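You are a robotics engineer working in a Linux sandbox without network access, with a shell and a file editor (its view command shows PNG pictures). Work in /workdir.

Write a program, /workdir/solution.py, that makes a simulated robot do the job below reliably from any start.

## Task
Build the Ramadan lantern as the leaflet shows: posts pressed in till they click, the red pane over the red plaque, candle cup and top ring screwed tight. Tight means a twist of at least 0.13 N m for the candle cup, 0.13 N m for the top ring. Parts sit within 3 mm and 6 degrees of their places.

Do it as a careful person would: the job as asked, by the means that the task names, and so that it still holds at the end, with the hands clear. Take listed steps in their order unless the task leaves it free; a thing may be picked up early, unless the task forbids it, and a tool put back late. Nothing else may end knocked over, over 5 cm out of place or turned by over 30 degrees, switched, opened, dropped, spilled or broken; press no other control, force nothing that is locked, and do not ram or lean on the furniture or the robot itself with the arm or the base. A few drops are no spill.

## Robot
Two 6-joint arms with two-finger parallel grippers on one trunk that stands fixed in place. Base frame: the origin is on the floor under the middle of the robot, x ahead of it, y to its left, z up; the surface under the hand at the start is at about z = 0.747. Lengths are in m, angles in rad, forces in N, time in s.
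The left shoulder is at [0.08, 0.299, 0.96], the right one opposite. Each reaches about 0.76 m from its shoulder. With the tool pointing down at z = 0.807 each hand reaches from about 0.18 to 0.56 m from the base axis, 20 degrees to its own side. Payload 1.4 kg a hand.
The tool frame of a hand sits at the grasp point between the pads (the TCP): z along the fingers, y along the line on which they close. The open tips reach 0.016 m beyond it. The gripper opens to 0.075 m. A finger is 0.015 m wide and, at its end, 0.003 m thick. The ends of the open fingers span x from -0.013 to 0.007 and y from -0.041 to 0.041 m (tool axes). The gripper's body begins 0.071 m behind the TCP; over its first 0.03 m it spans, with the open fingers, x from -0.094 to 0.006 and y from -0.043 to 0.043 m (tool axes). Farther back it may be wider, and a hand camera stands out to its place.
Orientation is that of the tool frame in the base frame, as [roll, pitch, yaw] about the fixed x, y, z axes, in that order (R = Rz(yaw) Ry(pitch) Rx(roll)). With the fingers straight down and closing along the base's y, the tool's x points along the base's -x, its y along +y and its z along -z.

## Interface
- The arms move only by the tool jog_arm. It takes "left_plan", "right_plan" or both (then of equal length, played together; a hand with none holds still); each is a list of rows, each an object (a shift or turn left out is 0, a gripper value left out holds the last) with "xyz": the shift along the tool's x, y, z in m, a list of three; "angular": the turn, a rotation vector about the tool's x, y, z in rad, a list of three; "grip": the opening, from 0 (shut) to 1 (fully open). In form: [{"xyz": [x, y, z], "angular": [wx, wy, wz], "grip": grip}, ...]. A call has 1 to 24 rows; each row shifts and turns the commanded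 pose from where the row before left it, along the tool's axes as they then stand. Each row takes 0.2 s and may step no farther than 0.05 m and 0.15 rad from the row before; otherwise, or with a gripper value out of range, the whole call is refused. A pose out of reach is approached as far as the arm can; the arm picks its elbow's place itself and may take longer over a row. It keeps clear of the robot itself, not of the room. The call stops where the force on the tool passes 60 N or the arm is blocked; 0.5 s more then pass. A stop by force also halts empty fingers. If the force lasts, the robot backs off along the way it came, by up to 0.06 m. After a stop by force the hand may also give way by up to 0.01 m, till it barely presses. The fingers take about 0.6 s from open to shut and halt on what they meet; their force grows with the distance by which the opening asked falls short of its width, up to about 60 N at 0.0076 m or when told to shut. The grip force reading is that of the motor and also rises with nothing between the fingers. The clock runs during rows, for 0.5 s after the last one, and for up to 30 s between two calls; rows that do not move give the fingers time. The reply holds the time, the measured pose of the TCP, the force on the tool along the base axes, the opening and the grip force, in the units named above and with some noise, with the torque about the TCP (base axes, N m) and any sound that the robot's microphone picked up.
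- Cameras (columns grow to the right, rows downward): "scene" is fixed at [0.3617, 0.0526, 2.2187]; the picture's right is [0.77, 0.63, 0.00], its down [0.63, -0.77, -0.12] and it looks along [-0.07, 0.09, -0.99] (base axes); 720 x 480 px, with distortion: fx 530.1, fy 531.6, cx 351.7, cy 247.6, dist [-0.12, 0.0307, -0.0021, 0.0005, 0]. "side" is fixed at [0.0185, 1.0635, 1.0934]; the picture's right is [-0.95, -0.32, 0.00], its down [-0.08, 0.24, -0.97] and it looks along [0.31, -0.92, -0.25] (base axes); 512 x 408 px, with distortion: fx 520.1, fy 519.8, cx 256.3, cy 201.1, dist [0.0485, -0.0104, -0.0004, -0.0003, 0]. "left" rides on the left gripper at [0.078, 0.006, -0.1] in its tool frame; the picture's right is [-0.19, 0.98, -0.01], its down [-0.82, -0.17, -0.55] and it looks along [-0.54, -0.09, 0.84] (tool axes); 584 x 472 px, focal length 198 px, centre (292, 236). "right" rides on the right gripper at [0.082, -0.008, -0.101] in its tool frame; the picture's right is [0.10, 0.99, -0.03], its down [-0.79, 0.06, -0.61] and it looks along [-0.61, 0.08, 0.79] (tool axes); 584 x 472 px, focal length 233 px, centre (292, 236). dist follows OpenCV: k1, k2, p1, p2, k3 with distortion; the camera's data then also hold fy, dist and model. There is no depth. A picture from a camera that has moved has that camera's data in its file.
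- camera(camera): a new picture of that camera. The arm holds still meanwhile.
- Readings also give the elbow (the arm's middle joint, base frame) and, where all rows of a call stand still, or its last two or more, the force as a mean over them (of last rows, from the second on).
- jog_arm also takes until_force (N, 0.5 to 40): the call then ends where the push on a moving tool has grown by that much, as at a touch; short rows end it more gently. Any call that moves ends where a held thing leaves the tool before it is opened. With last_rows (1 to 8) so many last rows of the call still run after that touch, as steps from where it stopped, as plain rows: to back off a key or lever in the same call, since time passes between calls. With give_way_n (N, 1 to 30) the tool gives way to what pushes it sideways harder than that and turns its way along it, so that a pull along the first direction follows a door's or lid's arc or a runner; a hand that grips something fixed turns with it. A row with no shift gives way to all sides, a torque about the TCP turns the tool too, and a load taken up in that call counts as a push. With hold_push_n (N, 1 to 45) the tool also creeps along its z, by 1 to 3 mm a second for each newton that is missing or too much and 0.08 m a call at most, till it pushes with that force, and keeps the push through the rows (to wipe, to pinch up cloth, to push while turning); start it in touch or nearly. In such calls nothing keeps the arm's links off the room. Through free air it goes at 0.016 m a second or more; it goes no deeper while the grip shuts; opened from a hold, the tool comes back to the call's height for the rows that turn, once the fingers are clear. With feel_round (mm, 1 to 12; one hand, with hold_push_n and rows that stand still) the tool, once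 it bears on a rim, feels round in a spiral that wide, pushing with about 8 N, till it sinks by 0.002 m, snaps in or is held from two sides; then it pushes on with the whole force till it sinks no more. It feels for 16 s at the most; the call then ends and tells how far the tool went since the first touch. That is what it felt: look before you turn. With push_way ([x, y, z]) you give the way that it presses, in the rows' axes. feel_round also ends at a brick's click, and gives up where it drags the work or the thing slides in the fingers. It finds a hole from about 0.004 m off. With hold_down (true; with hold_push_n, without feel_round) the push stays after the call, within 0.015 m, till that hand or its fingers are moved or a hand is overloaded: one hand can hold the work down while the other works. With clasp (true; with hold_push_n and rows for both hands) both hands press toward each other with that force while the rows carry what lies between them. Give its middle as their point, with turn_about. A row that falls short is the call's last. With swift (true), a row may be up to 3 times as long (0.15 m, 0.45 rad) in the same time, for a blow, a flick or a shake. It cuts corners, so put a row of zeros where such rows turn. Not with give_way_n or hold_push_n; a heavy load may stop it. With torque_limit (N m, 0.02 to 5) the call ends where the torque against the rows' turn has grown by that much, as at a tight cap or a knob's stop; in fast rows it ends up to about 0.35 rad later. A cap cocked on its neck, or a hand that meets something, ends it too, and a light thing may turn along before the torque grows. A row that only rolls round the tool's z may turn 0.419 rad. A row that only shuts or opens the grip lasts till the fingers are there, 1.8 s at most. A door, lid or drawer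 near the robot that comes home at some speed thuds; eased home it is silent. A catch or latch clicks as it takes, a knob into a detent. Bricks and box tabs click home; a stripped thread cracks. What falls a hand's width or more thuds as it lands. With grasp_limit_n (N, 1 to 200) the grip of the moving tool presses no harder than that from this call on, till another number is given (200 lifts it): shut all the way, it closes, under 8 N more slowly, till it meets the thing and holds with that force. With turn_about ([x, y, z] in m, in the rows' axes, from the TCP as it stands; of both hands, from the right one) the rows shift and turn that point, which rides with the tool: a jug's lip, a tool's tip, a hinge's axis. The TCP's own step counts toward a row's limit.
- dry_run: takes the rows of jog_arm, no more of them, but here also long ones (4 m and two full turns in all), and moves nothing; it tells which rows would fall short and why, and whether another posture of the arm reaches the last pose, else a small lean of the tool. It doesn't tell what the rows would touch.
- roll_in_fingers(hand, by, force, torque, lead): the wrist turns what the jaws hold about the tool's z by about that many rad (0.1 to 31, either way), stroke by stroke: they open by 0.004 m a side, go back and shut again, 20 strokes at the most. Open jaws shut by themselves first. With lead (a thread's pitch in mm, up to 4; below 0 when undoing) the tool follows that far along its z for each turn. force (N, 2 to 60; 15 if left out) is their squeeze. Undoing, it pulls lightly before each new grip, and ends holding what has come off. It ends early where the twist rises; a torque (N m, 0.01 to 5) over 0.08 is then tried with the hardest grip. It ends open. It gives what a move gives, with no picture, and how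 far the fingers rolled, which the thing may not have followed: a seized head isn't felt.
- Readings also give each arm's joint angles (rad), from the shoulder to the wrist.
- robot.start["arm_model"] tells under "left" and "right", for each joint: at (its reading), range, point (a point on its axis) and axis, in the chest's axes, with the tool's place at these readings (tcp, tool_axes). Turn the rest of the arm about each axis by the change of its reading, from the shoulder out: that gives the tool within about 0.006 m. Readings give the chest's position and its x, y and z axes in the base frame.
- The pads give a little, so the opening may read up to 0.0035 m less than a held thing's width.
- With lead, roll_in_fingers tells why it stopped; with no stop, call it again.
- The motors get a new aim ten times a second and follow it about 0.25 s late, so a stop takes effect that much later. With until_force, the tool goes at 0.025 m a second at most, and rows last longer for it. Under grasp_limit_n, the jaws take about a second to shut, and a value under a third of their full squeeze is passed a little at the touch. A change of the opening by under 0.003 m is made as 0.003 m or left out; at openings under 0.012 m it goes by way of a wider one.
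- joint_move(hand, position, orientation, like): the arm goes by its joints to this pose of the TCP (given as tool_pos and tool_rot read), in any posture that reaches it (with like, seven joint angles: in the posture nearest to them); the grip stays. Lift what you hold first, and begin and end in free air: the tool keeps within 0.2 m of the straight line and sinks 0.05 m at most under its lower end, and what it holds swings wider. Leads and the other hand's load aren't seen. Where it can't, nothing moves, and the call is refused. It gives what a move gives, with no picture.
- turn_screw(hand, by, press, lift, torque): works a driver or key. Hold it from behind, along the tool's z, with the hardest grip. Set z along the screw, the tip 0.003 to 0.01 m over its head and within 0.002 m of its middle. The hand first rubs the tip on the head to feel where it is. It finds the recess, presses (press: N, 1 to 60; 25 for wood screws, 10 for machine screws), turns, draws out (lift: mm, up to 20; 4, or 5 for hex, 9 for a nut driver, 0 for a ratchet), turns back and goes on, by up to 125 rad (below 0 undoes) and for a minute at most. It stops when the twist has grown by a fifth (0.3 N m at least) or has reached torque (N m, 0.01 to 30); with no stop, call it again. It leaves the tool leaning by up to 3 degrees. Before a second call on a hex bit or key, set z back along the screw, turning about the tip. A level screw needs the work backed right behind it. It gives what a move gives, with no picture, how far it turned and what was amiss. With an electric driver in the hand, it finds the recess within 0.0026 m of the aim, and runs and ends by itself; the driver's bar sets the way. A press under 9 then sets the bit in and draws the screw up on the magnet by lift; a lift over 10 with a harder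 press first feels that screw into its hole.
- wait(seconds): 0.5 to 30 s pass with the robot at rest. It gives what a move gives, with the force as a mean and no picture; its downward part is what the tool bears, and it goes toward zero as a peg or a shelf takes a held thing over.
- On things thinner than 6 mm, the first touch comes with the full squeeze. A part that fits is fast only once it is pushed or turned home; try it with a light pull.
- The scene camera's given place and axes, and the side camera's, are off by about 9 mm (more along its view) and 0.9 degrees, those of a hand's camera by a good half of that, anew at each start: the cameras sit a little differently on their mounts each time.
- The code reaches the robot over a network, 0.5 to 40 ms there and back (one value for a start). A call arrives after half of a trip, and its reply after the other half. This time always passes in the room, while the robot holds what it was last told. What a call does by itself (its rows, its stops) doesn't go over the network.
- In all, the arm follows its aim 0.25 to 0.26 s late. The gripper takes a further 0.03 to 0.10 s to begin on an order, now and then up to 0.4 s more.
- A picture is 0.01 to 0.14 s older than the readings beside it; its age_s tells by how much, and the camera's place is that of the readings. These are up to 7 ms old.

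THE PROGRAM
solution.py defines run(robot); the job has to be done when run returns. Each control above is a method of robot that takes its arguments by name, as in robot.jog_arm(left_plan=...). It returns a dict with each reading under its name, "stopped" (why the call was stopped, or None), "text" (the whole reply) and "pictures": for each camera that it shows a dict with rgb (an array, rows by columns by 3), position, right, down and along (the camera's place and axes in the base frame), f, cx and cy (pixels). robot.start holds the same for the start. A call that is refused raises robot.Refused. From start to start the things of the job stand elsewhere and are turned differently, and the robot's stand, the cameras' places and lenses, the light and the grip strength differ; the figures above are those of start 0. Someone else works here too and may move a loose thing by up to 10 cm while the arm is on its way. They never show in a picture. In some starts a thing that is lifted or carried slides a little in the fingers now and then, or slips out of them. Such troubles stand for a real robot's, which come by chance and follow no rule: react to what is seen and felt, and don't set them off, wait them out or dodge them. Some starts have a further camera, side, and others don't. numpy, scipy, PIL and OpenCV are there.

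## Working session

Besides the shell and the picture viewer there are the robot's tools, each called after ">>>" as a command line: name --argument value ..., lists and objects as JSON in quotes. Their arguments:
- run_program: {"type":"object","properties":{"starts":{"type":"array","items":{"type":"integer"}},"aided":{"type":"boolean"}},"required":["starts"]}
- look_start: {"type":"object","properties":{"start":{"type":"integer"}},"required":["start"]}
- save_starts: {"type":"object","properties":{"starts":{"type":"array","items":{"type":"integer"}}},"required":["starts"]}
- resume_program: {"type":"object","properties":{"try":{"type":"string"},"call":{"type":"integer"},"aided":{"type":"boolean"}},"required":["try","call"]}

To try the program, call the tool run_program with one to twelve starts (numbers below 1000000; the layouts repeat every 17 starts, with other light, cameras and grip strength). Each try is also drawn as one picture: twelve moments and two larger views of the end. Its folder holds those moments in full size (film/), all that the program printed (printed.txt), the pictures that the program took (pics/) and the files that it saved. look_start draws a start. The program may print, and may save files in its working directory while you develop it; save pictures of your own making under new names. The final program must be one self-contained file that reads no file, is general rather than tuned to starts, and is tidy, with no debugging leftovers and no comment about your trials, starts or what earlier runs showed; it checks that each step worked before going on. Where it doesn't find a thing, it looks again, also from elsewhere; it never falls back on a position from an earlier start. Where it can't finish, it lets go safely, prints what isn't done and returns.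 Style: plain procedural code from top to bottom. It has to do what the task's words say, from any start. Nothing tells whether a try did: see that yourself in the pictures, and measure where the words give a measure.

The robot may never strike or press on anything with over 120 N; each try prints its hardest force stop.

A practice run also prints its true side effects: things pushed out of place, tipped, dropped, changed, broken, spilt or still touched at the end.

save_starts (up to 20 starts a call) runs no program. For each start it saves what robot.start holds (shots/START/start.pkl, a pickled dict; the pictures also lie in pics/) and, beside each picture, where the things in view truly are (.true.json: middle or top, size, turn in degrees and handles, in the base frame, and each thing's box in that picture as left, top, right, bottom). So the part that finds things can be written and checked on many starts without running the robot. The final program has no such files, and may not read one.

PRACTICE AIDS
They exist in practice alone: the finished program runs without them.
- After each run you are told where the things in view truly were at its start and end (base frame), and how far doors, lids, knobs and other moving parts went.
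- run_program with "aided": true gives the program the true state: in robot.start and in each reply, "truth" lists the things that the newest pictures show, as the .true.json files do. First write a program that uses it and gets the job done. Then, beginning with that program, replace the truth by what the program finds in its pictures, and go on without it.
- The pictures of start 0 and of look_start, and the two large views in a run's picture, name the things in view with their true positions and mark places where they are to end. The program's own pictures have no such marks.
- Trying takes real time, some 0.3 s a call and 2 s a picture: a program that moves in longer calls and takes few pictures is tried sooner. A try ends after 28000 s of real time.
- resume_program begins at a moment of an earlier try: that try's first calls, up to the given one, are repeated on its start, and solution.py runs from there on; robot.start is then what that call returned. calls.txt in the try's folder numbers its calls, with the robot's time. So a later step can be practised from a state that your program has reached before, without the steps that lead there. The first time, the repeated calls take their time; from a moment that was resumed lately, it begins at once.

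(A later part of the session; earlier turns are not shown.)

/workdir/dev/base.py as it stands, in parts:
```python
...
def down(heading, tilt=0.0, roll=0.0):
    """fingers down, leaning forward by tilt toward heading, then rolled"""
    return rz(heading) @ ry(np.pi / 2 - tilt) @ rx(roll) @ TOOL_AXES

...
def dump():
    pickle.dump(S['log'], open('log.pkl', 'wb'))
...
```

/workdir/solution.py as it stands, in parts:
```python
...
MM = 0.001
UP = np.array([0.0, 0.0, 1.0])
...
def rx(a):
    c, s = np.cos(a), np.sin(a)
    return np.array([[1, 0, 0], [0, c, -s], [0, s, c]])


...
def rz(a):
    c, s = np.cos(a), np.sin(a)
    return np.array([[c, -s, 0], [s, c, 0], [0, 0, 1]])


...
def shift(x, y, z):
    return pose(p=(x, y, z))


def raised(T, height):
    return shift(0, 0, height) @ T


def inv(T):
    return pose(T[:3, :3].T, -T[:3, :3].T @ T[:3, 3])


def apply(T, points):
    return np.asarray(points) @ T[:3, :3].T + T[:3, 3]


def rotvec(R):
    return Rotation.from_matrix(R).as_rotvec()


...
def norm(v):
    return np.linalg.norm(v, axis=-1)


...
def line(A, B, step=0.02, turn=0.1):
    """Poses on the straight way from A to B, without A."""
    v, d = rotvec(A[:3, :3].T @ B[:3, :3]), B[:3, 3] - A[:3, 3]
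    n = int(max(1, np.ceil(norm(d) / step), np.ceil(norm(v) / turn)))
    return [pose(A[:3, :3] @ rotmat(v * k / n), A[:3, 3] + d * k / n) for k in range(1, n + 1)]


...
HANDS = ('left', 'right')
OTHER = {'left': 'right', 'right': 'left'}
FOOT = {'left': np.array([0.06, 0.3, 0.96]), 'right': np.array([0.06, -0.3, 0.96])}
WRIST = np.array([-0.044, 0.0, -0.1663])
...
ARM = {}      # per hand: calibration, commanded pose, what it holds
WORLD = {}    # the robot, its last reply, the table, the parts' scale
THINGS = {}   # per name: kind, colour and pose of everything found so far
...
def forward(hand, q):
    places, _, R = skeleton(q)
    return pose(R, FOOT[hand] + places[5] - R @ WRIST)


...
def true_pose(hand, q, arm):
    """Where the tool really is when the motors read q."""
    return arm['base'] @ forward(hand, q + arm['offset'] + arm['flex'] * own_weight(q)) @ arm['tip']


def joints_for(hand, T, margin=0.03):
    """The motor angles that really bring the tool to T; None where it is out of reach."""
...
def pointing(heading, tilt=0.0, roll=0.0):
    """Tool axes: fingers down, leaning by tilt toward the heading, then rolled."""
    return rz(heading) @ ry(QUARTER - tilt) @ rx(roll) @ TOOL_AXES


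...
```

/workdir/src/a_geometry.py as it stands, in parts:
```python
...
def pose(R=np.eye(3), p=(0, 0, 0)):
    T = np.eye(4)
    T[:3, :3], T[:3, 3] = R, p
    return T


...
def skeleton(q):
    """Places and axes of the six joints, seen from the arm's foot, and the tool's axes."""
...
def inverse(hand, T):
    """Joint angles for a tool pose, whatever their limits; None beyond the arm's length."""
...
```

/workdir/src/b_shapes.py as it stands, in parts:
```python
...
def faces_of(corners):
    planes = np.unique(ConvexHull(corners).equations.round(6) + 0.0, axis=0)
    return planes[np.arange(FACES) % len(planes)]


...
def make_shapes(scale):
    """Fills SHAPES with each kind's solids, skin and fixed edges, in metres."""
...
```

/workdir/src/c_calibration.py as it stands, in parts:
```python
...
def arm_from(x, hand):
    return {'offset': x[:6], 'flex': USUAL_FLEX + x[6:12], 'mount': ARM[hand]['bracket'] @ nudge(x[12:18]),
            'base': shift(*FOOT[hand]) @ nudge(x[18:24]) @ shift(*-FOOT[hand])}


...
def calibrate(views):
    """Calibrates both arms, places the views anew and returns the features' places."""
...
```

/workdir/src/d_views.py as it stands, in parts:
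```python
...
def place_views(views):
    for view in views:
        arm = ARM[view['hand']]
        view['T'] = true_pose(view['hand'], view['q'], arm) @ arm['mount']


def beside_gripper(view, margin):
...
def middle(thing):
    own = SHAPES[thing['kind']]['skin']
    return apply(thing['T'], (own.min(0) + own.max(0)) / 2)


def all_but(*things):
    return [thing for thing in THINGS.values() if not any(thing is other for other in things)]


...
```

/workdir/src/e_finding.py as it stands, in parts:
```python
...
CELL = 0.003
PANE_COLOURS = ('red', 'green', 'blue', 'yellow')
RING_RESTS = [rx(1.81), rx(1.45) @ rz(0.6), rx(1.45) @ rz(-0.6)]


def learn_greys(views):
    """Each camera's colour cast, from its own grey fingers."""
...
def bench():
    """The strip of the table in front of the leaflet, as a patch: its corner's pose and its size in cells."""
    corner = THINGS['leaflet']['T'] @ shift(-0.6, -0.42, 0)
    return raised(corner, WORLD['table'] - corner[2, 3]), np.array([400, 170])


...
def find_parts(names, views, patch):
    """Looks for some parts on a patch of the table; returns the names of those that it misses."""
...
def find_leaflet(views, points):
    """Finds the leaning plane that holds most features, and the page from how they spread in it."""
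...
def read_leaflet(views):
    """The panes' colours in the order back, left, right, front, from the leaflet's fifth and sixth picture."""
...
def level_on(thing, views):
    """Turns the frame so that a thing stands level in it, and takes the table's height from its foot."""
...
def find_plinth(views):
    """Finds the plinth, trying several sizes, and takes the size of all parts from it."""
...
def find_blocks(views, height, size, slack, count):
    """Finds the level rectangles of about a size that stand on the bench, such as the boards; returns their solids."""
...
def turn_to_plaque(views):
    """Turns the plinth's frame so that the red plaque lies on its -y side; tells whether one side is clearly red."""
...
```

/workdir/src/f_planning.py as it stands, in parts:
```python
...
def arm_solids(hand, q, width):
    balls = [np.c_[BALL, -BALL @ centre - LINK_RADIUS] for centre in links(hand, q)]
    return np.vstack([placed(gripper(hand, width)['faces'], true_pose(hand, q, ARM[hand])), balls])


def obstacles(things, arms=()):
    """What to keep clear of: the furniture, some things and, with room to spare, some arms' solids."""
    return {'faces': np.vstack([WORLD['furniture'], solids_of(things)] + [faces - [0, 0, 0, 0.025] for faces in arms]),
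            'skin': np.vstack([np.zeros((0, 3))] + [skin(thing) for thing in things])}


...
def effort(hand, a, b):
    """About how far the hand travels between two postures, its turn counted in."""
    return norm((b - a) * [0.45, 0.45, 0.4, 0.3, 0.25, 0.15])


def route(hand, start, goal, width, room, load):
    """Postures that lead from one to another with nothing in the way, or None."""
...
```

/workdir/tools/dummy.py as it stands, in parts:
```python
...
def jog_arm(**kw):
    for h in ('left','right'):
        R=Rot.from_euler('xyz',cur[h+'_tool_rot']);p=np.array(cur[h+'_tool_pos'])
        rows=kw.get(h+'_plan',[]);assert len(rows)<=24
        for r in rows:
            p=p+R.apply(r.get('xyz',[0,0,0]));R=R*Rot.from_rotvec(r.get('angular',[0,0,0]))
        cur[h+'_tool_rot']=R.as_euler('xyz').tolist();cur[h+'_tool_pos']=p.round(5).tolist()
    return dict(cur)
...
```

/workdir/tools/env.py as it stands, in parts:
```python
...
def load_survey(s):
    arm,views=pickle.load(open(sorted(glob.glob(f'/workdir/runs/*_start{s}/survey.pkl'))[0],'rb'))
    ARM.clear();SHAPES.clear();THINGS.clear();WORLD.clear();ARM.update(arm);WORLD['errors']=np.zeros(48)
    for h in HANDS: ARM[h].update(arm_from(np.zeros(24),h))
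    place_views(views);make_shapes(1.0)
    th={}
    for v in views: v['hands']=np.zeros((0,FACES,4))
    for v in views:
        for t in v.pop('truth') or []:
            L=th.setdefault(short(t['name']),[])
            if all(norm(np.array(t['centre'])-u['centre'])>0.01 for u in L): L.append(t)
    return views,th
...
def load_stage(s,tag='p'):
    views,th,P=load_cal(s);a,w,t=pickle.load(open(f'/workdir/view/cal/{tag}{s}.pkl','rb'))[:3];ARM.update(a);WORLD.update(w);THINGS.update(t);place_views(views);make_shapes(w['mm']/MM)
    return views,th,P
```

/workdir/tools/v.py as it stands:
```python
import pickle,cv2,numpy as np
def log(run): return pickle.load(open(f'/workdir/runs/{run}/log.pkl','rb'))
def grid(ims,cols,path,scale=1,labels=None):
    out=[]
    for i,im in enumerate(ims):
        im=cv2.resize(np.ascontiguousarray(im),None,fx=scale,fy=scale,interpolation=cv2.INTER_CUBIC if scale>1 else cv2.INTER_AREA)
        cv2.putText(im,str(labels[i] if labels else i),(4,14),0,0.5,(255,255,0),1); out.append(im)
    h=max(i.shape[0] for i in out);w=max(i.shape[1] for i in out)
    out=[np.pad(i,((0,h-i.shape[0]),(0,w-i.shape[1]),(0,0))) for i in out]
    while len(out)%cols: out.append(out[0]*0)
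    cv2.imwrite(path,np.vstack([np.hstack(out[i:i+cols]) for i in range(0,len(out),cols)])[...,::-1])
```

```bash
cd /workdir && cat > /tmp/kp.py <<'EOF'
exec(open('/workdir/tools/env.py').read())
rec=pickle.load(open('runs/013_start0/rec.pkl','rb'))
def jac(q):
    places,axes,R=skeleton(q); p=places[5]-R@WRIST
    return np.vstack([np.cross(axes,p-places).T,axes.T])
np.set_printoptions(precision=2,suppress=True,linewidth=200)
for tag,aim,r in rec:
    T=pose(Rotation.from_euler('xyz',r['left_tool_rot']).as_matrix(),r['left_tool_pos'])
    q=inverse('left',T);qa=inverse('left',aim)
    W=np.r_[r['left_mean force'],r['left_wrist_torque']]
    print(tag,'dq mrad',(qa-q)*1000,'tau',-jac(q).T@W)
print(rec[0][2])
EOF
python3 /tmp/kp.py
```

```text
free dq mrad [ 1.69  6.89 -7.9   2.57 -1.12  0.72] tau [-0.12  0.35  0.22 -0.04 -0.07 -0.02]
press dq mrad [ 2.43  6.87 -7.    1.74 -1.16  1.46] tau [-0.13  0.47  0.25 -0.05 -0.08 -0.05]
press dq mrad [ 1.91  5.21 -7.56  3.99 -1.13  0.94] tau [-0.    0.48  0.16 -0.12 -0.03  0.  ]
press dq mrad [ 1.78  7.02 -4.66 -2.69 -1.35  0.79] tau [-0.02  1.38  0.59 -0.24  0.03  0.01]
press dq mrad [ 1.82 12.88 -4.35 -8.84 -1.35  0.84] tau [ 0.05  3.07  1.39 -0.47  0.01  0.05]
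press dq mrad [  1.78  15.18   1.44 -20.88  -1.8    0.78] tau [ 0.15  5.04  2.06 -0.85 -0.01 -0.01]
press dq mrad [  3.56  20.18   4.59 -30.97  -2.06   1.55] tau [-0.01  6.6   2.97 -0.88 -0.06  0.01]
free dq mrad [ 1.95  4.32 -8.38  5.02 -3.11  0.98] tau [-0.   -0.44 -0.46 -0.1   0.01  0.  ]
free dq mrad [ 1.88  2.89  1.35 -3.81 -4.59 -0.39] tau [-0.01  0.49  0.33  0.07  0.01  0.01]
press dq mrad [ 2.28  3.4   1.08 -6.93 -5.15 -0.21] tau [ 0.07  0.27 -0.08 -0.15  0.05  0.04]
press dq mrad [ 2.54  3.7  -0.46 -4.63 -5.13  0.09] tau [ 0.1   0.3  -0.2  -0.2   0.06  0.03]
press dq mrad [  1.02   9.9   -0.22 -11.13  -4.48  -1.29] tau [ 0.06  2.82  1.07 -0.09  0.08  0.01]
press dq mrad [ -0.64  17.99  -0.19 -20.5   -2.34  -1.96] tau [ 0.1   5.38  1.71 -0.28  0.08  0.11]
press dq mrad [ -0.15  24.18   2.8  -31.6   -2.8   -1.65] tau [-0.02  8.    2.85 -0.22  0.08  0.08]
press dq mrad [  1.43  24.43   4.73 -42.64  -4.2   -1.66] tau [-0.06  8.48  2.82 -0.34  0.11  0.02]
free dq mrad [ 1.62  1.41 -5.34  0.67 -1.89 -2.57] tau [ 0.03 -0.5  -0.21  0.14  0.   -0.02]
free dq mrad [ 0.46  5.9  -5.44  4.61 -2.96  3.11] tau [-0.07  0.58  0.49  0.17 -0.   -0.  ]
press dq mrad [ 0.68  6.87 -7.31  3.7  -2.75  3.57] tau [-0.04  0.22 -0.05 -0.1  -0.01 -0.01]
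press dq mrad [ 2.9   7.16 -8.52  7.02 -3.41  4.56] tau [-0.04  0.49  0.28  0.01  0.02  0.02]
press dq mrad [ 1.14 12.45 -8.05 -0.04 -4.97  4.28] tau [-0.04  2.57  0.41 -0.52  0.17  0.11]
press dq mrad [  1.45  19.76  -6.52 -10.32  -3.73   4.09] tau [-0.17  5.03  1.71 -0.4   0.2   0.11]
press dq mrad [  0.64  25.66  -2.72 -22.42   1.04   3.53] tau [-0.54  7.37  3.15 -0.18  0.16  0.07]
press dq mrad [  0.08  27.2    0.14 -34.     1.71   4.19] tau [-0.62  8.72  3.69 -0.26  0.18  0.07]
free dq mrad [-0.59  5.48 -8.59  2.74 -2.08  2.54] tau [-0.06 -0.46 -0.31  0.05 -0.05 -0.04]
small dq mrad [ 0.92  7.64 -8.    3.1  -2.03  4.08] tau [ 0.04 -0.42 -1.13 -0.74  0.03  0.15]
small dq mrad [-0.99  8.69 -6.03  0.27  0.55  0.66] tau [-0.03  0.36  0.19 -0.06 -0.    0.01]
small dq mrad [-1.61  7.12 -6.71 -1.88 -1.1   1.26] tau [-0.19  0.35  0.97  0.64 -0.05 -0.08]
small dq mrad [ 0.34  8.82 -8.43  1.85 -1.54  2.5 ] tau [ 0.07 -0.36 -0.82 -0.49  0.03  0.06]
small dq mrad [-0.79  5.86 -6.07  1.59 -2.19  3.87] tau [ 0.08  0.18  0.64  0.42  0.1  -0.03]
small dq mrad [ -0.73   5.96 -10.73   5.11   0.03   0.9 ] tau [-0.08 -0.64 -0.47 -0.   -0.07 -0.03]
small dq mrad [-0.6   4.58 -3.23 -1.74 -1.99  2.55] tau [-0.09  0.23  0.56  0.34 -0.03 -0.04]
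small dq mrad [ 0.16  8.72 -9.61  0.11 -1.74  1.28] tau [-0.07 -0.01 -0.44 -0.45  0.01  0.1 ]
small dq mrad [-0.11  5.87 -4.11 -3.59 -0.77  2.54] tau [-0.02  0.23  0.55  0.33  0.   -0.06]
small dq mrad [-1.39  6.42 -9.78  0.47 -1.27  0.97] tau [-0.11  0.27  0.76  0.48 -0.01 -0.06]
small dq mrad [-0.85  7.45 -6.85 -0.01 -0.11  1.8 ] tau [ 0.07 -0.36 -1.01 -0.66  0.01  0.09]
small dq mrad [ -2.97   7.73 -10.18   2.38   0.43  -0.35] tau [ 0.13 -0.4  -0.95 -0.59  0.05  0.09]
{'stopped': None, 'text': "time: 59.1\nleft_tool_pos: [0.4095, 0.2674, 0.7745]\nleft_tool_rot: [-3.124, 0.051, 2.932]\nleft_force: [-0.2, -0.1, 1.5]\nleft_mean force: [0.27, 0.33, 1.11]\nleft_wrist_torque: [0.02, 0.06, 0.0]\nleft_width: 0.0\nleft_grasp_force: 46.6\nleft_joint angles: [0.096, 0.66, 0.0, 1.799, 0.635, 1.548, -0.113]\nleft_elbow: [0.241, 0.2818, 1.169]\nright_tool_pos: [0.3674, -0.0627, 1.0307]\nright_tool_rot: [3.047, 0.505, -1.955]\nright_force: [-2.5, -0.2, -1.8]\nright_mean force: [-2.23, -1.27, -1.78]\nright_wrist_torque: [0.03, 0.03, 0.01]\nright_width: 0.075\nright_grasp_force: 0.1\nright_joint angles: [0.562, 0.262, 0.0, 1.346, 1.168, 1.204, -0.581]\nright_elbow: [0.1349, -0.2528, 1.215]\nleft joints allow a turn about the tool's z of: [1.92, -2.269]\nchest position: [-0.0, 0.0001, 0.9601]\nchest axes: [[1.0, 0.0, 0.0], [0.0, 1.0, 0.0], [0.0, 0.0, 1.0]]", 'time': 59.1, 'left_tool_pos': [0.4095, 0.2674, 0.7745], 'left_tool_rot': [-3.124, 0.051, 2.932], 'left_force': [-0.2, -0.1, 1.5], 'left_mean force': [0.27, 0.33, 1.11], 'left_wrist_torque': [0.02, 0.06, 0.0], 'left_width': 0.0, 'left_grasp_force': 46.6, 'left_joint angles': [0.096, 0.66, 0.0, 1.799, 0.635, 1.548, -0.113], 'left_elbow': [0.241, 0.2818, 1.169], 'right_tool_pos': [0.3674, -0.0627, 1.0307], 'right_tool_rot': [3.047, 0.505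, -1.955], 'right_force': [-2.5, -0.2, -1.8], 'right_mean force': [-2.23, -1.27, -1.78], 'right_wrist_torque': [0.03, 0.03, 0.01], 'right_width': 0.075, 'right_grasp_force': 0.1, 'right_joint angles': [0.562, 0.262, 0.0, 1.346, 1.168, 1.204, -0.581], 'right_elbow': [0.1349, -0.2528, 1.215], "left joints allow a turn about the tool's z of": [1.92, -2.269], 'chest position': [-0.0, 0.0001, 0.9601], 'chest axes': [[1.0, 0.0, 0.0], [0.0, 1.0, 0.0], [0.0, 0.0, 1.0]]}
```

```bash
cd /workdir && cat > src/g_motion.py <<'EOF'


# ---------------------------------------------------------------- moving and looking
# A step that doesn't work raises RuntimeError, with what was seen or felt.

GIVE = 1 / np.array([400, 400, 400, 20, 20, 15])              # how far a motor falls behind its aim, rad per N m
PLAY = np.array([0.006, 0.006, 0.009, 0.012, 0.01, 0.008])    # how far an aim goes back before its joint follows
STILL = {'xyz': [0, 0, 0]}


def require(condition, trouble):
    if not condition:
        raise RuntimeError(trouble)


def reading(hand, name):
    return WORLD['reply'][f'{hand}_{name}']


def read_pose(hand):
    return pose(Rotation.from_euler('xyz', reading(hand, 'tool_rot')).as_matrix(), reading(hand, 'tool_pos'))


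def lens_pose(picture):
    u, _, vt = np.linalg.svd(np.column_stack([picture['right'], picture['down'], picture['along']]))
    return pose(u @ vt, picture['position'])


def posture(hand):
    return inverse(hand, read_pose(hand))


def tool(hand):
    return true_pose(hand, posture(hand), ARM[hand])


def jog(hand, rows, **options):
    arm = ARM[hand]
    for first in range(0, len(rows), 24):
        reply = WORLD['reply'] = WORLD['robot'].jog_arm(**{hand + '_plan': rows[first:first + 24]}, **options)
        if arm['load']:
            arm['load']['T'] = tool(hand) @ arm['load']['hold']
        if reply['stopped'] or 'out of reach' in reply['text']:
            arm.update(aim=posture(hand), goal=tool(hand), lag=np.zeros(6))
            raise RuntimeError(f"the {hand} arm stopped: {reply['stopped'] or 'out of reach'}")


def drive(hand, aims, still=0, **options):
    """Leads the motors' aims through some postures."""
    poses = [forward(hand, ARM[hand]['aim'])]
    for a, b in zip([ARM[hand]['aim'], *aims], aims):
        coarse = np.array([forward(hand, q) for q in np.linspace(a, b, 7)])
        steps = np.linalg.inv(coarse[:-1]) @ coarse[1:]
        count = int(6 * max(norm(steps[:, :3, 3]).max() / 0.042, norm(rotvec(steps[:, :3, :3])).max() / 0.13)) + 1
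        poses += [forward(hand, q) for q in np.linspace(a, b, count + 1)[1:]]
    steps = [inv(A) @ B for A, B in zip(poses, poses[1:])]
    ARM[hand]['aim'] = aims[-1]
    jog(hand, [{'xyz': D[:3, 3].tolist(), 'angular': rotvec(D[:3, :3]).tolist()} for D in steps] + [STILL] * still, **options)


def set_jaws(hand, opening, force=200):
    jog(hand, [{'grip': min(float(opening) / OPEN, 1.0)}], grasp_limit_n=force)


def pushing(hand, q, force):
    """How far the aims have to lie beyond a posture for the pads to push down with a force."""
    places, axes, R = skeleton(q)
    levers = places[5] - R @ (WRIST - PAD * UP) - places
    return (GIVE + ARM[hand]['flex']) * np.cross(levers, axes)[:, 2] * force


def aims_for(hand, poses, force=0.0):
    postures = [joints_for(hand, T, 0.0) for T in poses]
    require(all(q is not None for q in postures), f"the {hand} hand can't reach that far")
    ARM[hand]['goal'] = poses[-1]
    return [q + ARM[hand]['lag'] + pushing(hand, q, force) for q in postures]


def glide(hand, T, step=0.012, force=0.0, still=0):
    """Moves the tool in a straight line."""
    drive(hand, aims_for(hand, line(ARM[hand]['goal'], T, step), force), still)


def home_in(hand, T, step=0.008):
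    """Brings the tool to a pose exactly, with every joint's play taken up as on the way down."""
    arm = ARM[hand]
    tip = arm['load']['hold'][:3, 3] if arm['load'] else PAD * UP
    for _ in range(5):
        aims = aims_for(hand, line(arm['goal'], T, step) + [raised(T, 0.1 * MM), T])
        back = aims[-1] - PLAY * np.sign(aims[-1] - aims[-2] + 2e-5)
        drive(hand, aims[:-3] + [back, back, aims[-1]], 1)
        note('     home', (apply(tool(hand), tip) - apply(T, tip)) * 1000, (aims[-1] - arm['lag'] - posture(hand)) * 1000, level=3)  # DEV
        if norm(apply(tool(hand), tip) - apply(T, tip)) < 0.3 * MM:
            break
        arm['lag'] = np.clip(aims[-1] - posture(hand), -0.015 - GIVE, 0.015 + GIVE)


def solids_now(hand):
    return arm_solids(hand, posture(hand), reading(hand, 'width'))


def room_for(hand, *left_out):
    return obstacles(all_but(ARM[hand]['load'], *left_out), [solids_now(OTHER[hand])])


def travel(hand, q, still=1):
    """Takes an arm to a posture, round whatever is in the way."""
    arm = ARM[hand]
    require(q is not None, f"the {hand} hand can't reach that far")
    if effort(hand, posture(hand), q) > 0.015:
        way = route(hand, posture(hand), q, reading(hand, 'width'), room_for(hand), arm['load'])
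        require(way, f'no free way for the {hand} arm')
        arm.update(goal=true_pose(hand, q, arm), lag=np.zeros(6))
        drive(hand, [b for a, b in zip([posture(hand), *way], way) if norm(b - a) > 1e-6], still)


def look(hand):
    arm, picture = ARM[hand], WORLD['robot'].camera(camera=hand)['pictures'][hand]
    view = {'hand': hand, 'q': inverse(hand, lens_pose(picture) @ inv(arm['bracket'])), 'rgb': picture['rgb'],
            'f': arm['f'], 'width': reading(hand, 'width'), 'other': (posture(OTHER[hand]), reading(OTHER[hand], 'width'))}
    place_views([view])
    return view


def survey_postures(hand):
    """Postures of all sorts, high over the table, that look at the whole bench."""
    postures = []
    for i, heading in enumerate(np.linspace(*{'left': (1.35, -0.85), 'right': (-0.6, 1.0)}[hand], 22)):
        far, high, tilt, lean, roll = (0.5 + i * np.array([0.618, 0.414, 0.732, 0.449, 0.16])) % 1
        R = pointing(heading, 0.65 * tilt) @ rx(0.9 * lean - 0.45) @ rz(1.6 * np.sin(2 * np.pi * roll))
        reached = (joints_for(hand, pose(R, FOOT[hand] + rz(heading) @ [reach, 0, 0.09 * high - 0.005]), 0.06)
                   for reach in np.arange(0.26 + 0.08 * far + 0.05 * tilt, 0.2, -0.02))
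        postures += [q for q in reached if q is not None][:1]
    return postures


def wake(robot):
    WORLD.update(robot=robot, reply=robot.start, errors=np.zeros(2 * len(ARM_SPREAD)), table=0.75, built=[])
    make_shapes(1.0)
    for hand in HANDS:
        picture = robot.start['pictures'][hand]
        ARM[hand] = {'bracket': inv(read_pose(hand)) @ lens_pose(picture), 'f': picture['f'], 'load': None}
        ARM[hand].update(arm_from(np.zeros(len(ARM_SPREAD)), hand), aim=posture(hand), lag=np.zeros(6))
        drive(hand, [PARKED[hand]])


def survey():
    """Calibrates the arms, and finds the leaflet, the parts and the furniture."""
    views = []
    for hand in HANDS:
        for q in survey_postures(hand):
            drive(hand, [q], 2)
            views.append(look(hand))
        drive(hand, [PARKED[hand]])
    points = calibrate(views)
    learn_greys(views)
    require(find_leaflet(views, points), 'the leaflet is not to be seen')
    level_on(THINGS['leaflet'], views)
    WORLD['panes'] = read_leaflet(views)
    require(find_plinth(views), 'the plinth is not to be seen')
    WORLD['table'] = THINGS['plinth']['T'][2, 3]
    WORLD['built'].append(THINGS['plinth'])
    require(turn_to_plaque(views), 'the red plaque is not to be seen')
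    missing = find_parts(['roof', *POSTS, 'cup', 'ring', *PANE_COLOURS, 'candle'], views, bench())
    find_parts(missing, views, bench())
    blocks = find_blocks(views, BOARD * WORLD['mm'], np.multiply((250, 280), WORLD['mm']), 0.003, 2)
    blocks += find_blocks(views, 0.085, (0.22, 0.286), 0.016, 1)
    WORLD['furniture'] = np.array([faces_of(corners) for corners in blocks + [SHELF]])
    return views
EOF
python3 - <<'EOF'
import re
p='/workdir/src/d_views.py';s=open(p).read()
s=s.replace("""        view['T'] = true_pose(view['hand'], view['q'], arm) @ arm['mount']
""","""        view['T'] = true_pose(view['hand'], view['q'], arm) @ arm['mount']
        view['hands'] = arm_solids(OTHER[view['hand']], *view['other'])
""");open(p,'w').write(s)
p='/workdir/src/e_finding.py';s=open(p).read()
s=s.replace("PANE_COLOURS = ('red', 'green', 'blue', 'yellow')\n","PANE_COLOURS = ('red', 'green', 'blue', 'yellow')\nPOSTS = ('post 1', 'post 2', 'post 3', 'post 4')\n");open(p,'w').write(s)
p='/workdir/tools/env.py';s=open(p).read()
s=s.replace("    place_views(views);make_shapes(1.0)\n","    for v in views: v['other']=(PARKED[OTHER[v['hand']]],0.075)\n    place_views(views);make_shapes(1.0)\n").replace("    for v in views: v['hands']=np.zeros((0,FACES,4))\n","");open(p,'w').write(s)
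EOF
cat > dev/harness.py <<'EOF'


import os, pickle, time, traceback
np.set_printoptions(precision=2, suppress=True, linewidth=220)
cv2.setNumThreads(1)
DEV = {'calls': 0, 'pics': 0, 'level': 2, 't0': time.time(), 'truth': {}, 'n': 0}
def short(n): return n.replace('lantern ', '').replace(' glass pane', '').replace('corner ', '').replace('candle cup', 'cup').replace('top ', '')
def note(*a, level=1):
    if level <= DEV['level']: print(f"#{DEV['calls']}", *[round(float(x), 3) if isinstance(x, (float, np.floating)) else x for x in a], flush=True)
class Proxy:
    def __init__(self, robot): self.robot = robot; self.start = robot.start; self.Refused = robot.Refused
    def __getattr__(self, name):
        def call(**kw):
            r = getattr(self.robot, name)(**kw); DEV['calls'] += 1; DEV['pics'] += name == 'camera'
            if name == 'camera' and r.get('truth'): DEV['truth'] = r['truth']
            extra = {k: v for k, v in r.items() if not k.startswith(('left_', 'right_', 'chest')) and 'allow a turn' not in k and k not in ('text', 'pictures', 'truth', 'time', 'arm_model') and v is not None}
            if extra and name != 'camera': note('   >>', str(extra)[:400])
            return r
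        return call
def tell(*names):
    note('   TRUE', [(short(t['name']), t['centre'], t.get('yaw'), t.get('tilt')) for t in DEV['truth'] if short(t['name']) in names])
def state():
    return (DEV['calls'], ARM, {k: v for k, v in WORLD.items() if k != 'robot'} | {'reply': {k: v for k, v in WORLD['reply'].items() if k != 'pictures'}}, THINGS)
def checkpoint(tag, extra=None):
    pickle.dump(state() + (extra,), open(f"state_{tag.replace(' ', '')}.pkl", 'wb'))
    note(f"== {tag}: sim {WORLD['reply']['time']:.0f}s real {time.time() - DEV['t0']:.0f}s cpu {time.process_time():.0f}s pics {DEV['pics']}")
def keep(tag, views):
    small = [{**v, 'rgb': None} for v in views]
    pickle.dump(state() + (small,), open(f"keep_{DEV['calls']:04d}_{tag.replace(' ', '')}.pkl", 'wb'))
_look = look
def look(hand):
    v = _look(hand); v['call'] = DEV['calls'] - DEV.get('first', 0) * 0; return v
def restore(robot, path):
    DEV['calls'], arm, world, things, extra = pickle.load(open('/workdir/runs/' + path, 'rb'))
    ARM.update(arm); WORLD.update(world, robot=robot); THINGS.update(things); make_shapes(WORLD['mm'] / MM)
    return extra
def brief(hand, *tag):
    r = WORLD['reply']
    note(*tag, 'F', np.array(r.get(hand + '_mean force', r[hand + '_force'])), 'M', r[hand + '_wrist_torque'], 'w', r[hand + '_width'])
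EOF
cat > tools/mk.py <<'EOF'
"""mk.py final | mk.py dev [experiment.py]"""
import sys,glob
src=''.join(open(f).read() for f in sorted(glob.glob('/workdir/src/*.py')))
if sys.argv[1]=='final':
    src=''.join(l for l in src.splitlines(True) if not l.rstrip().endswith('# DEV'))
else:
    src="import os\nos.environ['OPENBLAS_NUM_THREADS']='1'\n"+src+open('/workdir/dev/harness.py').read()
    if len(sys.argv)>2: src+=open(sys.argv[2]).read()
    src+='''
_run = run
def run(robot):
    try: _run(Proxy(robot))
    except Exception: print(traceback.format_exc())
    checkpoint('end')
'''
open('/workdir/solution.py','w').write(src)
compile(src,'solution.py','exec')
EOF
cat > dev/z1.py <<'EOF'
def run(robot):
    wake(robot); views = survey(); checkpoint('survey')
    for n, t in THINGS.items(): note(n, middle(t) * 1000)
    DEV['level'] = 3
    h = 'left'; rng = np.random.default_rng(0); rec = []
    for hd, tilt, p in [(-0.5, 0.25, [0.36, 0.2, 0.88]), (-0.3, 0.9, [0.47, 0.25, 0.92])]:
        T = pose(pointing(hd, tilt), p); travel(h, joints_for(h, raised(T, 0.02)))
        for i in range(4):
            note('target', i); home_in(h, shift(*rng.normal(0, 0.001, 3)) @ T)
        q = ARM[h]['aim'].copy()
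        for d in [0.01, 0.02, 0.018, 0.016, 0.014, 0.012, 0.01, 0.007, 0.004, 0, 0.002, 0.004, 0.006, 0.008, 0.01, 0.013, 0.016]:
            drive(h, [q + d], 1); note(d, (ARM[h]['aim'] - posture(h)) * 1000)
        jog(h, [STILL] * 15); note('wait', (ARM[h]['aim'] - posture(h)) * 1000)
EOF
python3 - <<'EOF'
exec(open('/workdir/tools/env.py').read())
views,th,P=load_stage(0,'d')
for h,a in (('left',0.9),('right',-0.7)):
    print(inverse(h,pose(pointing(a, 0.3), FOOT[h] + rz(a) @ [0.27, 0, 0.06])), PARKED[h], forward(h,PARKED[h])[:3,3]-FOOT[h])
for t in TUCKED: print(forward('left',t)[:3,2:].T)
EOF
python3 tools/mk.py dev dev/z1.py
```

```text
[ 0.9  -0.11  1.76  1.19  0.   -0.  ] [ 0.9  -0.1   1.45  1.3   0.    0.  ] [0.18 0.23 0.14]
[-0.7  -0.11  1.76  1.19  0.   -0.  ] [-0.7  -0.1   1.45  1.3   0.    0.  ] [ 0.23 -0.19  0.14]
[[ 0.47  0.   -0.88]
 [ 0.35  0.3   1.1 ]]
[[ 0.75  0.   -0.67]
 [ 0.27  0.3   1.15]]
[[ 0.81  0.   -0.59]
 [ 0.47  0.3   1.21]]
```

>>> run_program --starts '[0]' --aided true

```text
start 0: the simulator could not run this start; take another
```

```bash
cd /workdir; ls -t runs | head -3; ls runs/016_start0 2>/dev/null; cat runs/016_start0/printed.txt 2>/dev/null| head; free -m; ps aux | head -20
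```

```text
015_start10
015_start11
015_start16
               total        used        free      shared  buff/cache   available
Mem:            3983         347        3415          13         443        3635
Swap:              0           0           0
USER       PID %CPU %MEM    VSZ   RSS TTY      STAT START   TIME COMMAND
root         1  0.3  0.3  66108 13652 ?        S<Ll 18:20   0:46 /process_api --firecracker-init --addr 0.0.0.0:2024 --max-ws-buffer-size 32768 --block-local-connections --log-vsock-port 5002 --control-vsock-port 5001 --listen-vsock-port 2024 --tcp-readiness-only --auth-required
root         2  0.0  0.0      0     0 ?        S    18:20   0:00 [kthreadd]
root         3  0.0  0.0      0     0 ?        S    18:20   0:00 [pool_workqueue_release]
root         4  0.0  0.0      0     0 ?        I<   18:20   0:00 [kworker/R-rcu_gp]
root         5  0.0  0.0      0     0 ?        I<   18:20   0:00 [kworker/R-sync_wq]
root         6  0.0  0.0      0     0 ?        I<   18:20   0:00 [kworker/R-kvfree_rcu_reclaim]
root         7  0.0  0.0      0     0 ?        I<   18:20   0:00 [kworker/R-slub_flushwq]
root         8  0.0  0.0      0     0 ?        I<   18:20   0:00 [kworker/R-netns]
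root        10  0.0  0.0      0     0 ?        I<   18:20   0:00 [kworker/0:0H-kblockd]
root        13  0.0  0.0      0     0 ?        I<   18:20   0:00 [kworker/R-mm_percpu_wq]
root        14  0.0  0.0      0     0 ?        S    18:20   0:00 [ksoftirqd/0]
root        15  0.0  0.0      0     0 ?        I    18:20   0:01 [rcu_preempt]
root        16  0.0  0.0      0     0 ?        S    18:20   0:00 [rcu_exp_par_gp_kthread_worker/0]
root        17  0.0  0.0      0     0 ?        S    18:20   0:00 [rcu_exp_gp_kthread_worker]
root        18  0.0  0.0      0     0 ?        S    18:20   0:00 [migration/0]
root        19  0.0  0.0      0     0 ?        I<   18:20   0:00 [kworker/R-vmap_drain]
root        20  0.0  0.0      0     0 ?        I<   18:20   0:00 [kworker/R-vmap_drain_helpers]
root        21  0.0  0.0      0     0 ?        S    18:20   0:00 [cpuhp/0]
root        22  0.0  0.0      0     0 ?        S    18:20   0:00 [cpuhp/1]
```

>>> run_program --starts '[17]' --aided true

```text
start 17: the program ran to its end; ended at 262 s after 165 calls; force stops 0; side effects: none; picture: runs/017_start17/film.png
truly, at the start (base frame, m): lantern plinth middle [0.357, 0.129, 0.761], turned 100.0 degrees; lantern candle middle [0.394, -0.147, 0.788], turned -9.0 degrees; red glass pane middle [0.232, -0.193, 0.809], turned -107.0 degrees; blue glass pane middle [0.422, -0.215, 0.809], turned 86.0 degrees; yellow glass pane middle [0.331, -0.239, 0.809], turned 83.0 degrees; green glass pane middle [0.309, -0.222, 0.809], turned -100.0 degrees; lantern roof middle [0.287, -0.075, 0.8], turned 28.0 degrees; candle cup middle [0.265, 0.347, 0.773], turned -63.0 degrees; corner post middle [0.239, 0.555, 0.816], turned -89.0 degrees; corner post middle [0.242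, 0.469, 0.815], turned -99.0 degrees; corner post middle [0.292, 0.574, 0.815], turned 98.0 degrees; corner post middle [0.328, 0.484, 0.815], turned 78.0 degrees; top ring middle [0.402, 0.587, 0.76], turned 19.0 degrees; post board middle [0.345, 0.463, 0.758], turned -89.0 degrees; pane board middle [0.355, -0.173, 0.762], turned -97.0 degrees; lantern leaflet middle [0.604, 0.169, 0.88], turned -89.0 degrees
truly, at the end (base frame, m): lantern plinth middle [0.357, 0.129, 0.761], turned 100.0 degrees; lantern candle middle [0.394, -0.147, 0.788], turned -9.0 degrees; red glass pane middle [0.232, -0.193, 0.809], turned -107.0 degrees; blue glass pane middle [0.422, -0.215, 0.809], turned 86.0 degrees; yellow glass pane middle [0.331, -0.239, 0.809], turned 83.0 degrees; green glass pane middle [0.309, -0.222, 0.809], turned -100.0 degrees; lantern roof middle [0.287, -0.075, 0.8], turned 28.0 degrees; candle cup middle [0.265, 0.347, 0.773], turned -63.0 degrees; corner post middle [0.239, 0.555, 0.816], turned -89.0 degrees; corner post middle [0.242, 0.469, 0.815], turned -99.0 degrees; corner post middle [0.292, 0.574, 0.815], turned 98.0 degrees; corner post middle [0.328, 0.484, 0.815], turned 78.0 degrees; top ring middle [0.402, 0.587, 0.76], turned 19.0 degrees; lantern leaflet middle [0.604, 0.169, 0.88], turned -89.0 degrees; post board middle [0.345, 0.463, 0.758], turned -89.0 degrees; curd board middle [0.458, 0.375, 0.502], turned -87.0 degrees
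.12]
#125 0.013 [ 0.03  2.25 -2.48  2.61 -0.92 -1.16]
#126 0.016 [ 1.25  3.54 -2.95  5.23 -0.77 -0.16]
#127 wait [ 1.25  3.54 -2.95  5.23 -0.77 -0.16]
#128 target 0
#129      home [ 0.19 -0.53 -0.18] [ 2.67  0.45 -3.89  7.43 -4.29  3.13]
#130      home [-0.59 -0.2   0.44] [-1.16  1.65  1.72 -5.87  4.15  0.14]
#131      home [0.31 0.39 0.43] [-2.52 -1.35  4.87 -5.93  3.64  0.52]
#132      home [0.16 0.04 0.32] [ 0.65  0.8  -0.39  1.1  -1.26 -2.59]
#133      home [-0.14 -0.15 -0.07] [ 1.34  1.11 -2.53  3.   -1.81 -2.18]
#133 target 1
#134      home [-0.12 -0.57 -0.6 ] [ 0.2  -2.87  3.38 -4.9   2.73  0.5 ]
#135      home [-0.33  1.13  0.08] [ 1.11  3.49 -4.64  3.85 -9.47  1.35]
#136      home [ 0.52 -1.24  0.68] [-0.62 -2.24  5.69 -4.7   9.02 -2.2 ]
#137      home [-0.81  0.36 -0.31] [-0.37  3.94 -8.04  7.49 -0.59 -1.07]
#138      home [ 1.01 -0.45 -0.31] [ 1.   -5.21  5.54 -2.13 -0.58  1.51]
#138 target 2
#139      home [-0.65 -0.25 -0.01] [ 2.51  4.11 -7.03  6.94 -4.7   1.01]
#140      home [0.57 0.29 0.99] [-0.88 -0.91  6.78 -7.68 -0.74  4.16]
#141      home [-0.19  0.52 -0.6 ] [ 0.09  0.29 -3.26  3.59 -2.59 -2.28]
#142      home [-0.21  0.13 -0.1 ] [-2.49 -0.01 -0.29 -0.62  6.85 -5.83]
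#142 target 3
#143      home [ 0.33 -0.18  0.6 ] [-0.52 -0.4   3.15 -3.06  2.83 -2.51]
#144      home [-0.69 -0.11 -1.67] [-1.78 -2.07 -3.61  2.73  6.32 -4.38]
#145      home [ 0.87 -0.45  1.89] [ 1.34  1.48  4.42 -2.4  -1.89  3.41]
#146      home [-0.13  0.71 -0.89] [-2.8  -0.36 -5.1   7.25  2.47  1.24]
#147      home [-0.24 -0.4  -0.08] [ 2.88 -0.9   4.06 -7.51 -4.45 -0.83]
#148 0.01 [ 2.88  3.32 -1.92  6.91 -2.73  1.23]
#149 0.02 [1.2  0.84 2.38 2.44 5.53 1.36]
#150 0.018 [-0.3  -1.69  2.16  1.43  2.51  0.15]
#151 0.016 [ 0.42 -2.89  2.77 -1.82  0.09 -1.57]
#152 0.014 [ 0.51 -2.89 -1.15  3.28 -1.77 -1.97]
#153 0.012 [-0.25 -3.01  2.8   0.45 -2.93  0.13]
#154 0.01 [ 1.78 -1.54  5.08 -4.16 -5.48  4.1 ]
#155 0.007 [ 0.38 -1.96  1.77 -1.04 -2.77 -0.38]
#156 0.004 [-3.12 -4.44  5.96 -6.17  4.26 -3.65]
#157 0 [ 1.92 -3.07  2.67 -5.12 -4.93 -1.71]
#158 0.002 [ 1.74 -2.17  4.08 -1.45 -2.79  0.18]
#159 0.004 [ 0.28  0.69 -2.35  4.96 -0.52  2.42]
#160 0.006 [ 1.98  2.17  0.19  2.41 -2.    0.32]
#161 0.008 [-0.96  0.78  1.03 -0.45  0.67  0.94]
#162 0.01 [ 0.16  2.44 -2.77  5.81  1.46  3.21]
#163 0.013 [ 3.08  0.85 -0.63  1.29 -3.72  0.34]
#164 0.016 [ 0.08 -1.23  3.9  -2.06  3.05 -0.6 ]
#165 wait [ 0.08 -1.23  3.9  -2.06  3.05 -0.6 ]
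#165 == end: sim 262s real 291s cpu 85s pics 42
```

```bash
cd /workdir && head -90 runs/017_start17/printed.txt | cut -c1-200; tail -3 runs/017_start17/calls.txt
```

```text
#88 bundle 42 points 407 median 0.201 slack [0.15 0.17 0.14 0.63 0.8  0.71]
#88 leaflet {'green': array([ 0.21,  0.47, -0.22], dtype=float32), 'blue': array([-0.66, -0.51,  0.54], dtype=float32), 'yellow': array([ 0.58, -0.17, -0.38], dtype=float32)}
#88    try plinth [340.84 122.25 759.42] 0.719 0.507
#88    try plinth [341.25 129.18 755.12] 1.16 0.552
#88    try plinth [343.18 126.45 746.18] 0.864 0.521
#88    try plinth [341.59 129.49 759.94] 0.611 0.464
#88    try plinth [343.27 122.41 760.8 ] 0.62 0.474
#88    try plinth [336.25 132.56 758.41] 0.725 0.459
#88    try plinth [351.97 126.7  760.39] 0.552 0.45
#88 plinth [(np.float64(0.9), np.float64(0.944)), (np.float64(0.65), np.float64(0.965)), (np.float64(0.46), np.float64(1.022))]
#88 plaque [0.   0.   0.74 0.  ]
#88    try roof [272.13 -74.67 796.84] 1.127 0.751
#88    try post 1 [314.21 484.26 812.31] 1.087 0.592
#88    try post 2 [279.21 574.55 811.98] 1.052 0.457
#88    try post 3 [229.96 470.01 811.28] 0.799 0.463
#88    try post 3 [226.19 555.58 813.04] 1.135 0.377
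#88    try post 4 [229.96 470.01 811.28] 0.799 0.463
#88    try post 4 [249.52 348.4  800.47] 0.435 0.295
#88    try cup [250.99 347.71 769.65] 1.128 0.632
#88    try ring [389.28 587.58 755.22] 0.735 0.162
#88    try ring [293.06 680.02 772.67] 0.374 0.013
#88    try ring [ 385.72 -253.74  768.7 ] 0.448 0.144
#88    try ring [272.31 702.88 763.14] 0.374 0.041
#88    try red [ 218.14 -192.52  805.14] 1.034 0.191
#88    try green [ 295.07 -221.34  805.59] 1.122 0.52
#88    try blue [ 407.22 -214.57  805.91] 1.114 0.592
#88    try yellow [ 316.65 -237.94  805.26] 1.099 0.375
#88    try candle [ 378.67 -147.09  784.25] 0.946 0.161
#88 block 0.83 [0.33 0.46 0.74]
#88 block 0.723 [ 0.34 -0.17  0.74]
#88 block 0.835 [0.32 0.73 0.77]
#88 == survey: sim 135s real 212s cpu 84s pics 42
#88 leaflet [590.93 167.42 879.  ]
#88 plinth [341.55 129.03 754.17]
#88 roof [272.13 -74.67 796.84]
#88 post 1 [314.21 484.26 812.31]
#88 post 2 [279.21 574.55 811.98]
#88 post 3 [226.19 555.58 813.04]
#88 post 4 [229.96 470.01 811.28]
#88 cup [250.99 347.71 769.65]
#88 ring [389.28 587.58 755.22]
#88 red [ 218.14 -192.52  805.14]
#88 green [ 295.07 -221.34  805.59]
#88 blue [ 407.22 -214.57  805.91]
#88 yellow [ 316.65 -237.94  805.26]
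#88 candle [ 378.67 -147.09  784.25]
#89 target 0
#90      home [-0.75  0.11  1.18] [ 1.03  5.92 -2.26 -1.72 -1.7   2.16]
#91      home [ 0.29 -0.27 -0.49] [-2.18 -4.86  4.02 -2.42  4.54  1.65]
#92      home [ 0.03 -0.31 -1.3 ] [ 0.56 -2.79 -2.11  4.22  1.21 -2.27]
#93      home [0.19 0.03 1.45] [ 2.58  6.26 -1.79  1.11 -5.08 -0.93]
#94      home [ 0.08  0.34 -0.16] [-3.07 -4.63  5.27 -5.82  3.74 -0.26]
#94 target 1
#95      home [ 0.   -0.71  0.17] [ 4.53  0.7  -0.24  1.14 -5.34  3.55]
#96      home [ 0.52  0.46 -0.2 ] [-2.97 -4.01  4.18 -2.99  2.04 -0.05]
#97      home [-0.96 -0.58 -0.31] [ 1.53 -0.33 -0.68 -1.91  2.47 -1.49]
#98      home [-0.71  0.85 -0.29] [ -2.91   8.43 -11.89   9.6    2.83  -3.31]
#99      home [0.98 0.03 0.66] [ 1.1  -0.43  3.15 -0.48 -3.58 -1.59]
#99 target 2
#100      home [-0.4  -0.25 -0.2 ] [ 0.2  -4.31  4.8  -6.33  1.46  0.99]
#101      home [-0.72  0.16 -0.58] [ 0.65  4.3  -7.91  6.54 -1.74  3.83]
#102      home [ 0.96 -0.18  0.71] [-0.23  0.66  1.93  1.01 -0.13 -0.79]
#103      home [-0.06  0.83 -1.24] [-1.79 -0.87 -4.24  4.79 -0.99 -0.6 ]
#104      home [-0.07 -0.7   1.18] [ 3.18 -1.62  7.21 -8.53 -2.97  4.01]
#104 target 3
#105      home [-0.26 -0.34 -0.93] [-1.53  0.61 -4.85  5.68  6.42 -5.16]
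#106      home [-0.13  0.47  0.7 ] [ 1.21  2.36  0.12 -2.02 -4.64  0.3 ]
#107      home [ 0.42 -0.35 -0.36] [ 0.94 -6.04  6.06 -4.13 -1.49  3.6 ]
#108      home [-0.56  1.22 -0.25] [-6.01  6.16 -8.79  6.22  6.04 -2.63]
#109      home [ 0.75 -0.68  0.67] [ 0.87 -1.08  4.05 -1.43  0.73  0.02]
#110 0.01 [ 0.53  6.9  -5.88  2.88 -0.14  4.57]
#111 0.02 [ 3.36  4.42 -1.88  0.83 -1.14  5.18]
#112 0.018 [ 1.22 -0.76  0.47 -2.58 -1.95  3.03]
#113 0.016 [ 1.71  1.67 -5.42  3.98 -3.51  1.94]
#114 0.014 [ 0.29  0.84 -3.42 -0.87 -1.7  -0.35]
#115 0.012 [-1.16 -1.9   0.99 -2.02 -0.55 -1.49]
#116 0.01 [-1.87 -4.48  1.45 -1.29  0.04 -2.01]
#117 0.007 [-0.26 -0.73 -3.54  2.23 -3.28 -2.88]
#118 0.004 [-2.02 -0.25 -3.51  0.97 -1.29 -3.29]
#119 0 [ 0.29  5.8  -9.7   6.47 -5.28  0.65]
#120 0.002 [-0.5   5.96 -8.21  8.81 -3.41  1.78]
#121 0.004 [-1.73  1.55 -1.56  2.34 -1.15  3.02]
#122 0.006 [ 0.01  2.68 -2.27  3.7  -3.9   4.55]
#123 0.008 [-0.92  4.19 -6.93  8.37  0.15  3.5 ]
#124 0.01 [ 1.86  4.97 -4.09  4.55 -2.92  1.12]
#125 0.013 [ 0.03  2.25 -2.48  2.61 -0.92 -1.16]
#126 0.016 [ 1.25  3.54 -2.95  5.23 -0.77 -0.16]
#127 wait [ 1.25  3.54 -2.95  5.23 -0.77 -0.16]
#128 target 0
#129      home [ 0.19 -0.53 -0.18] [ 2.67  0.45 -3.89  7.43 -4.29  3.13]
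163 257.9 s jog_arm
164 258.9 s jog_arm
165 262.4 s jog_arm
```

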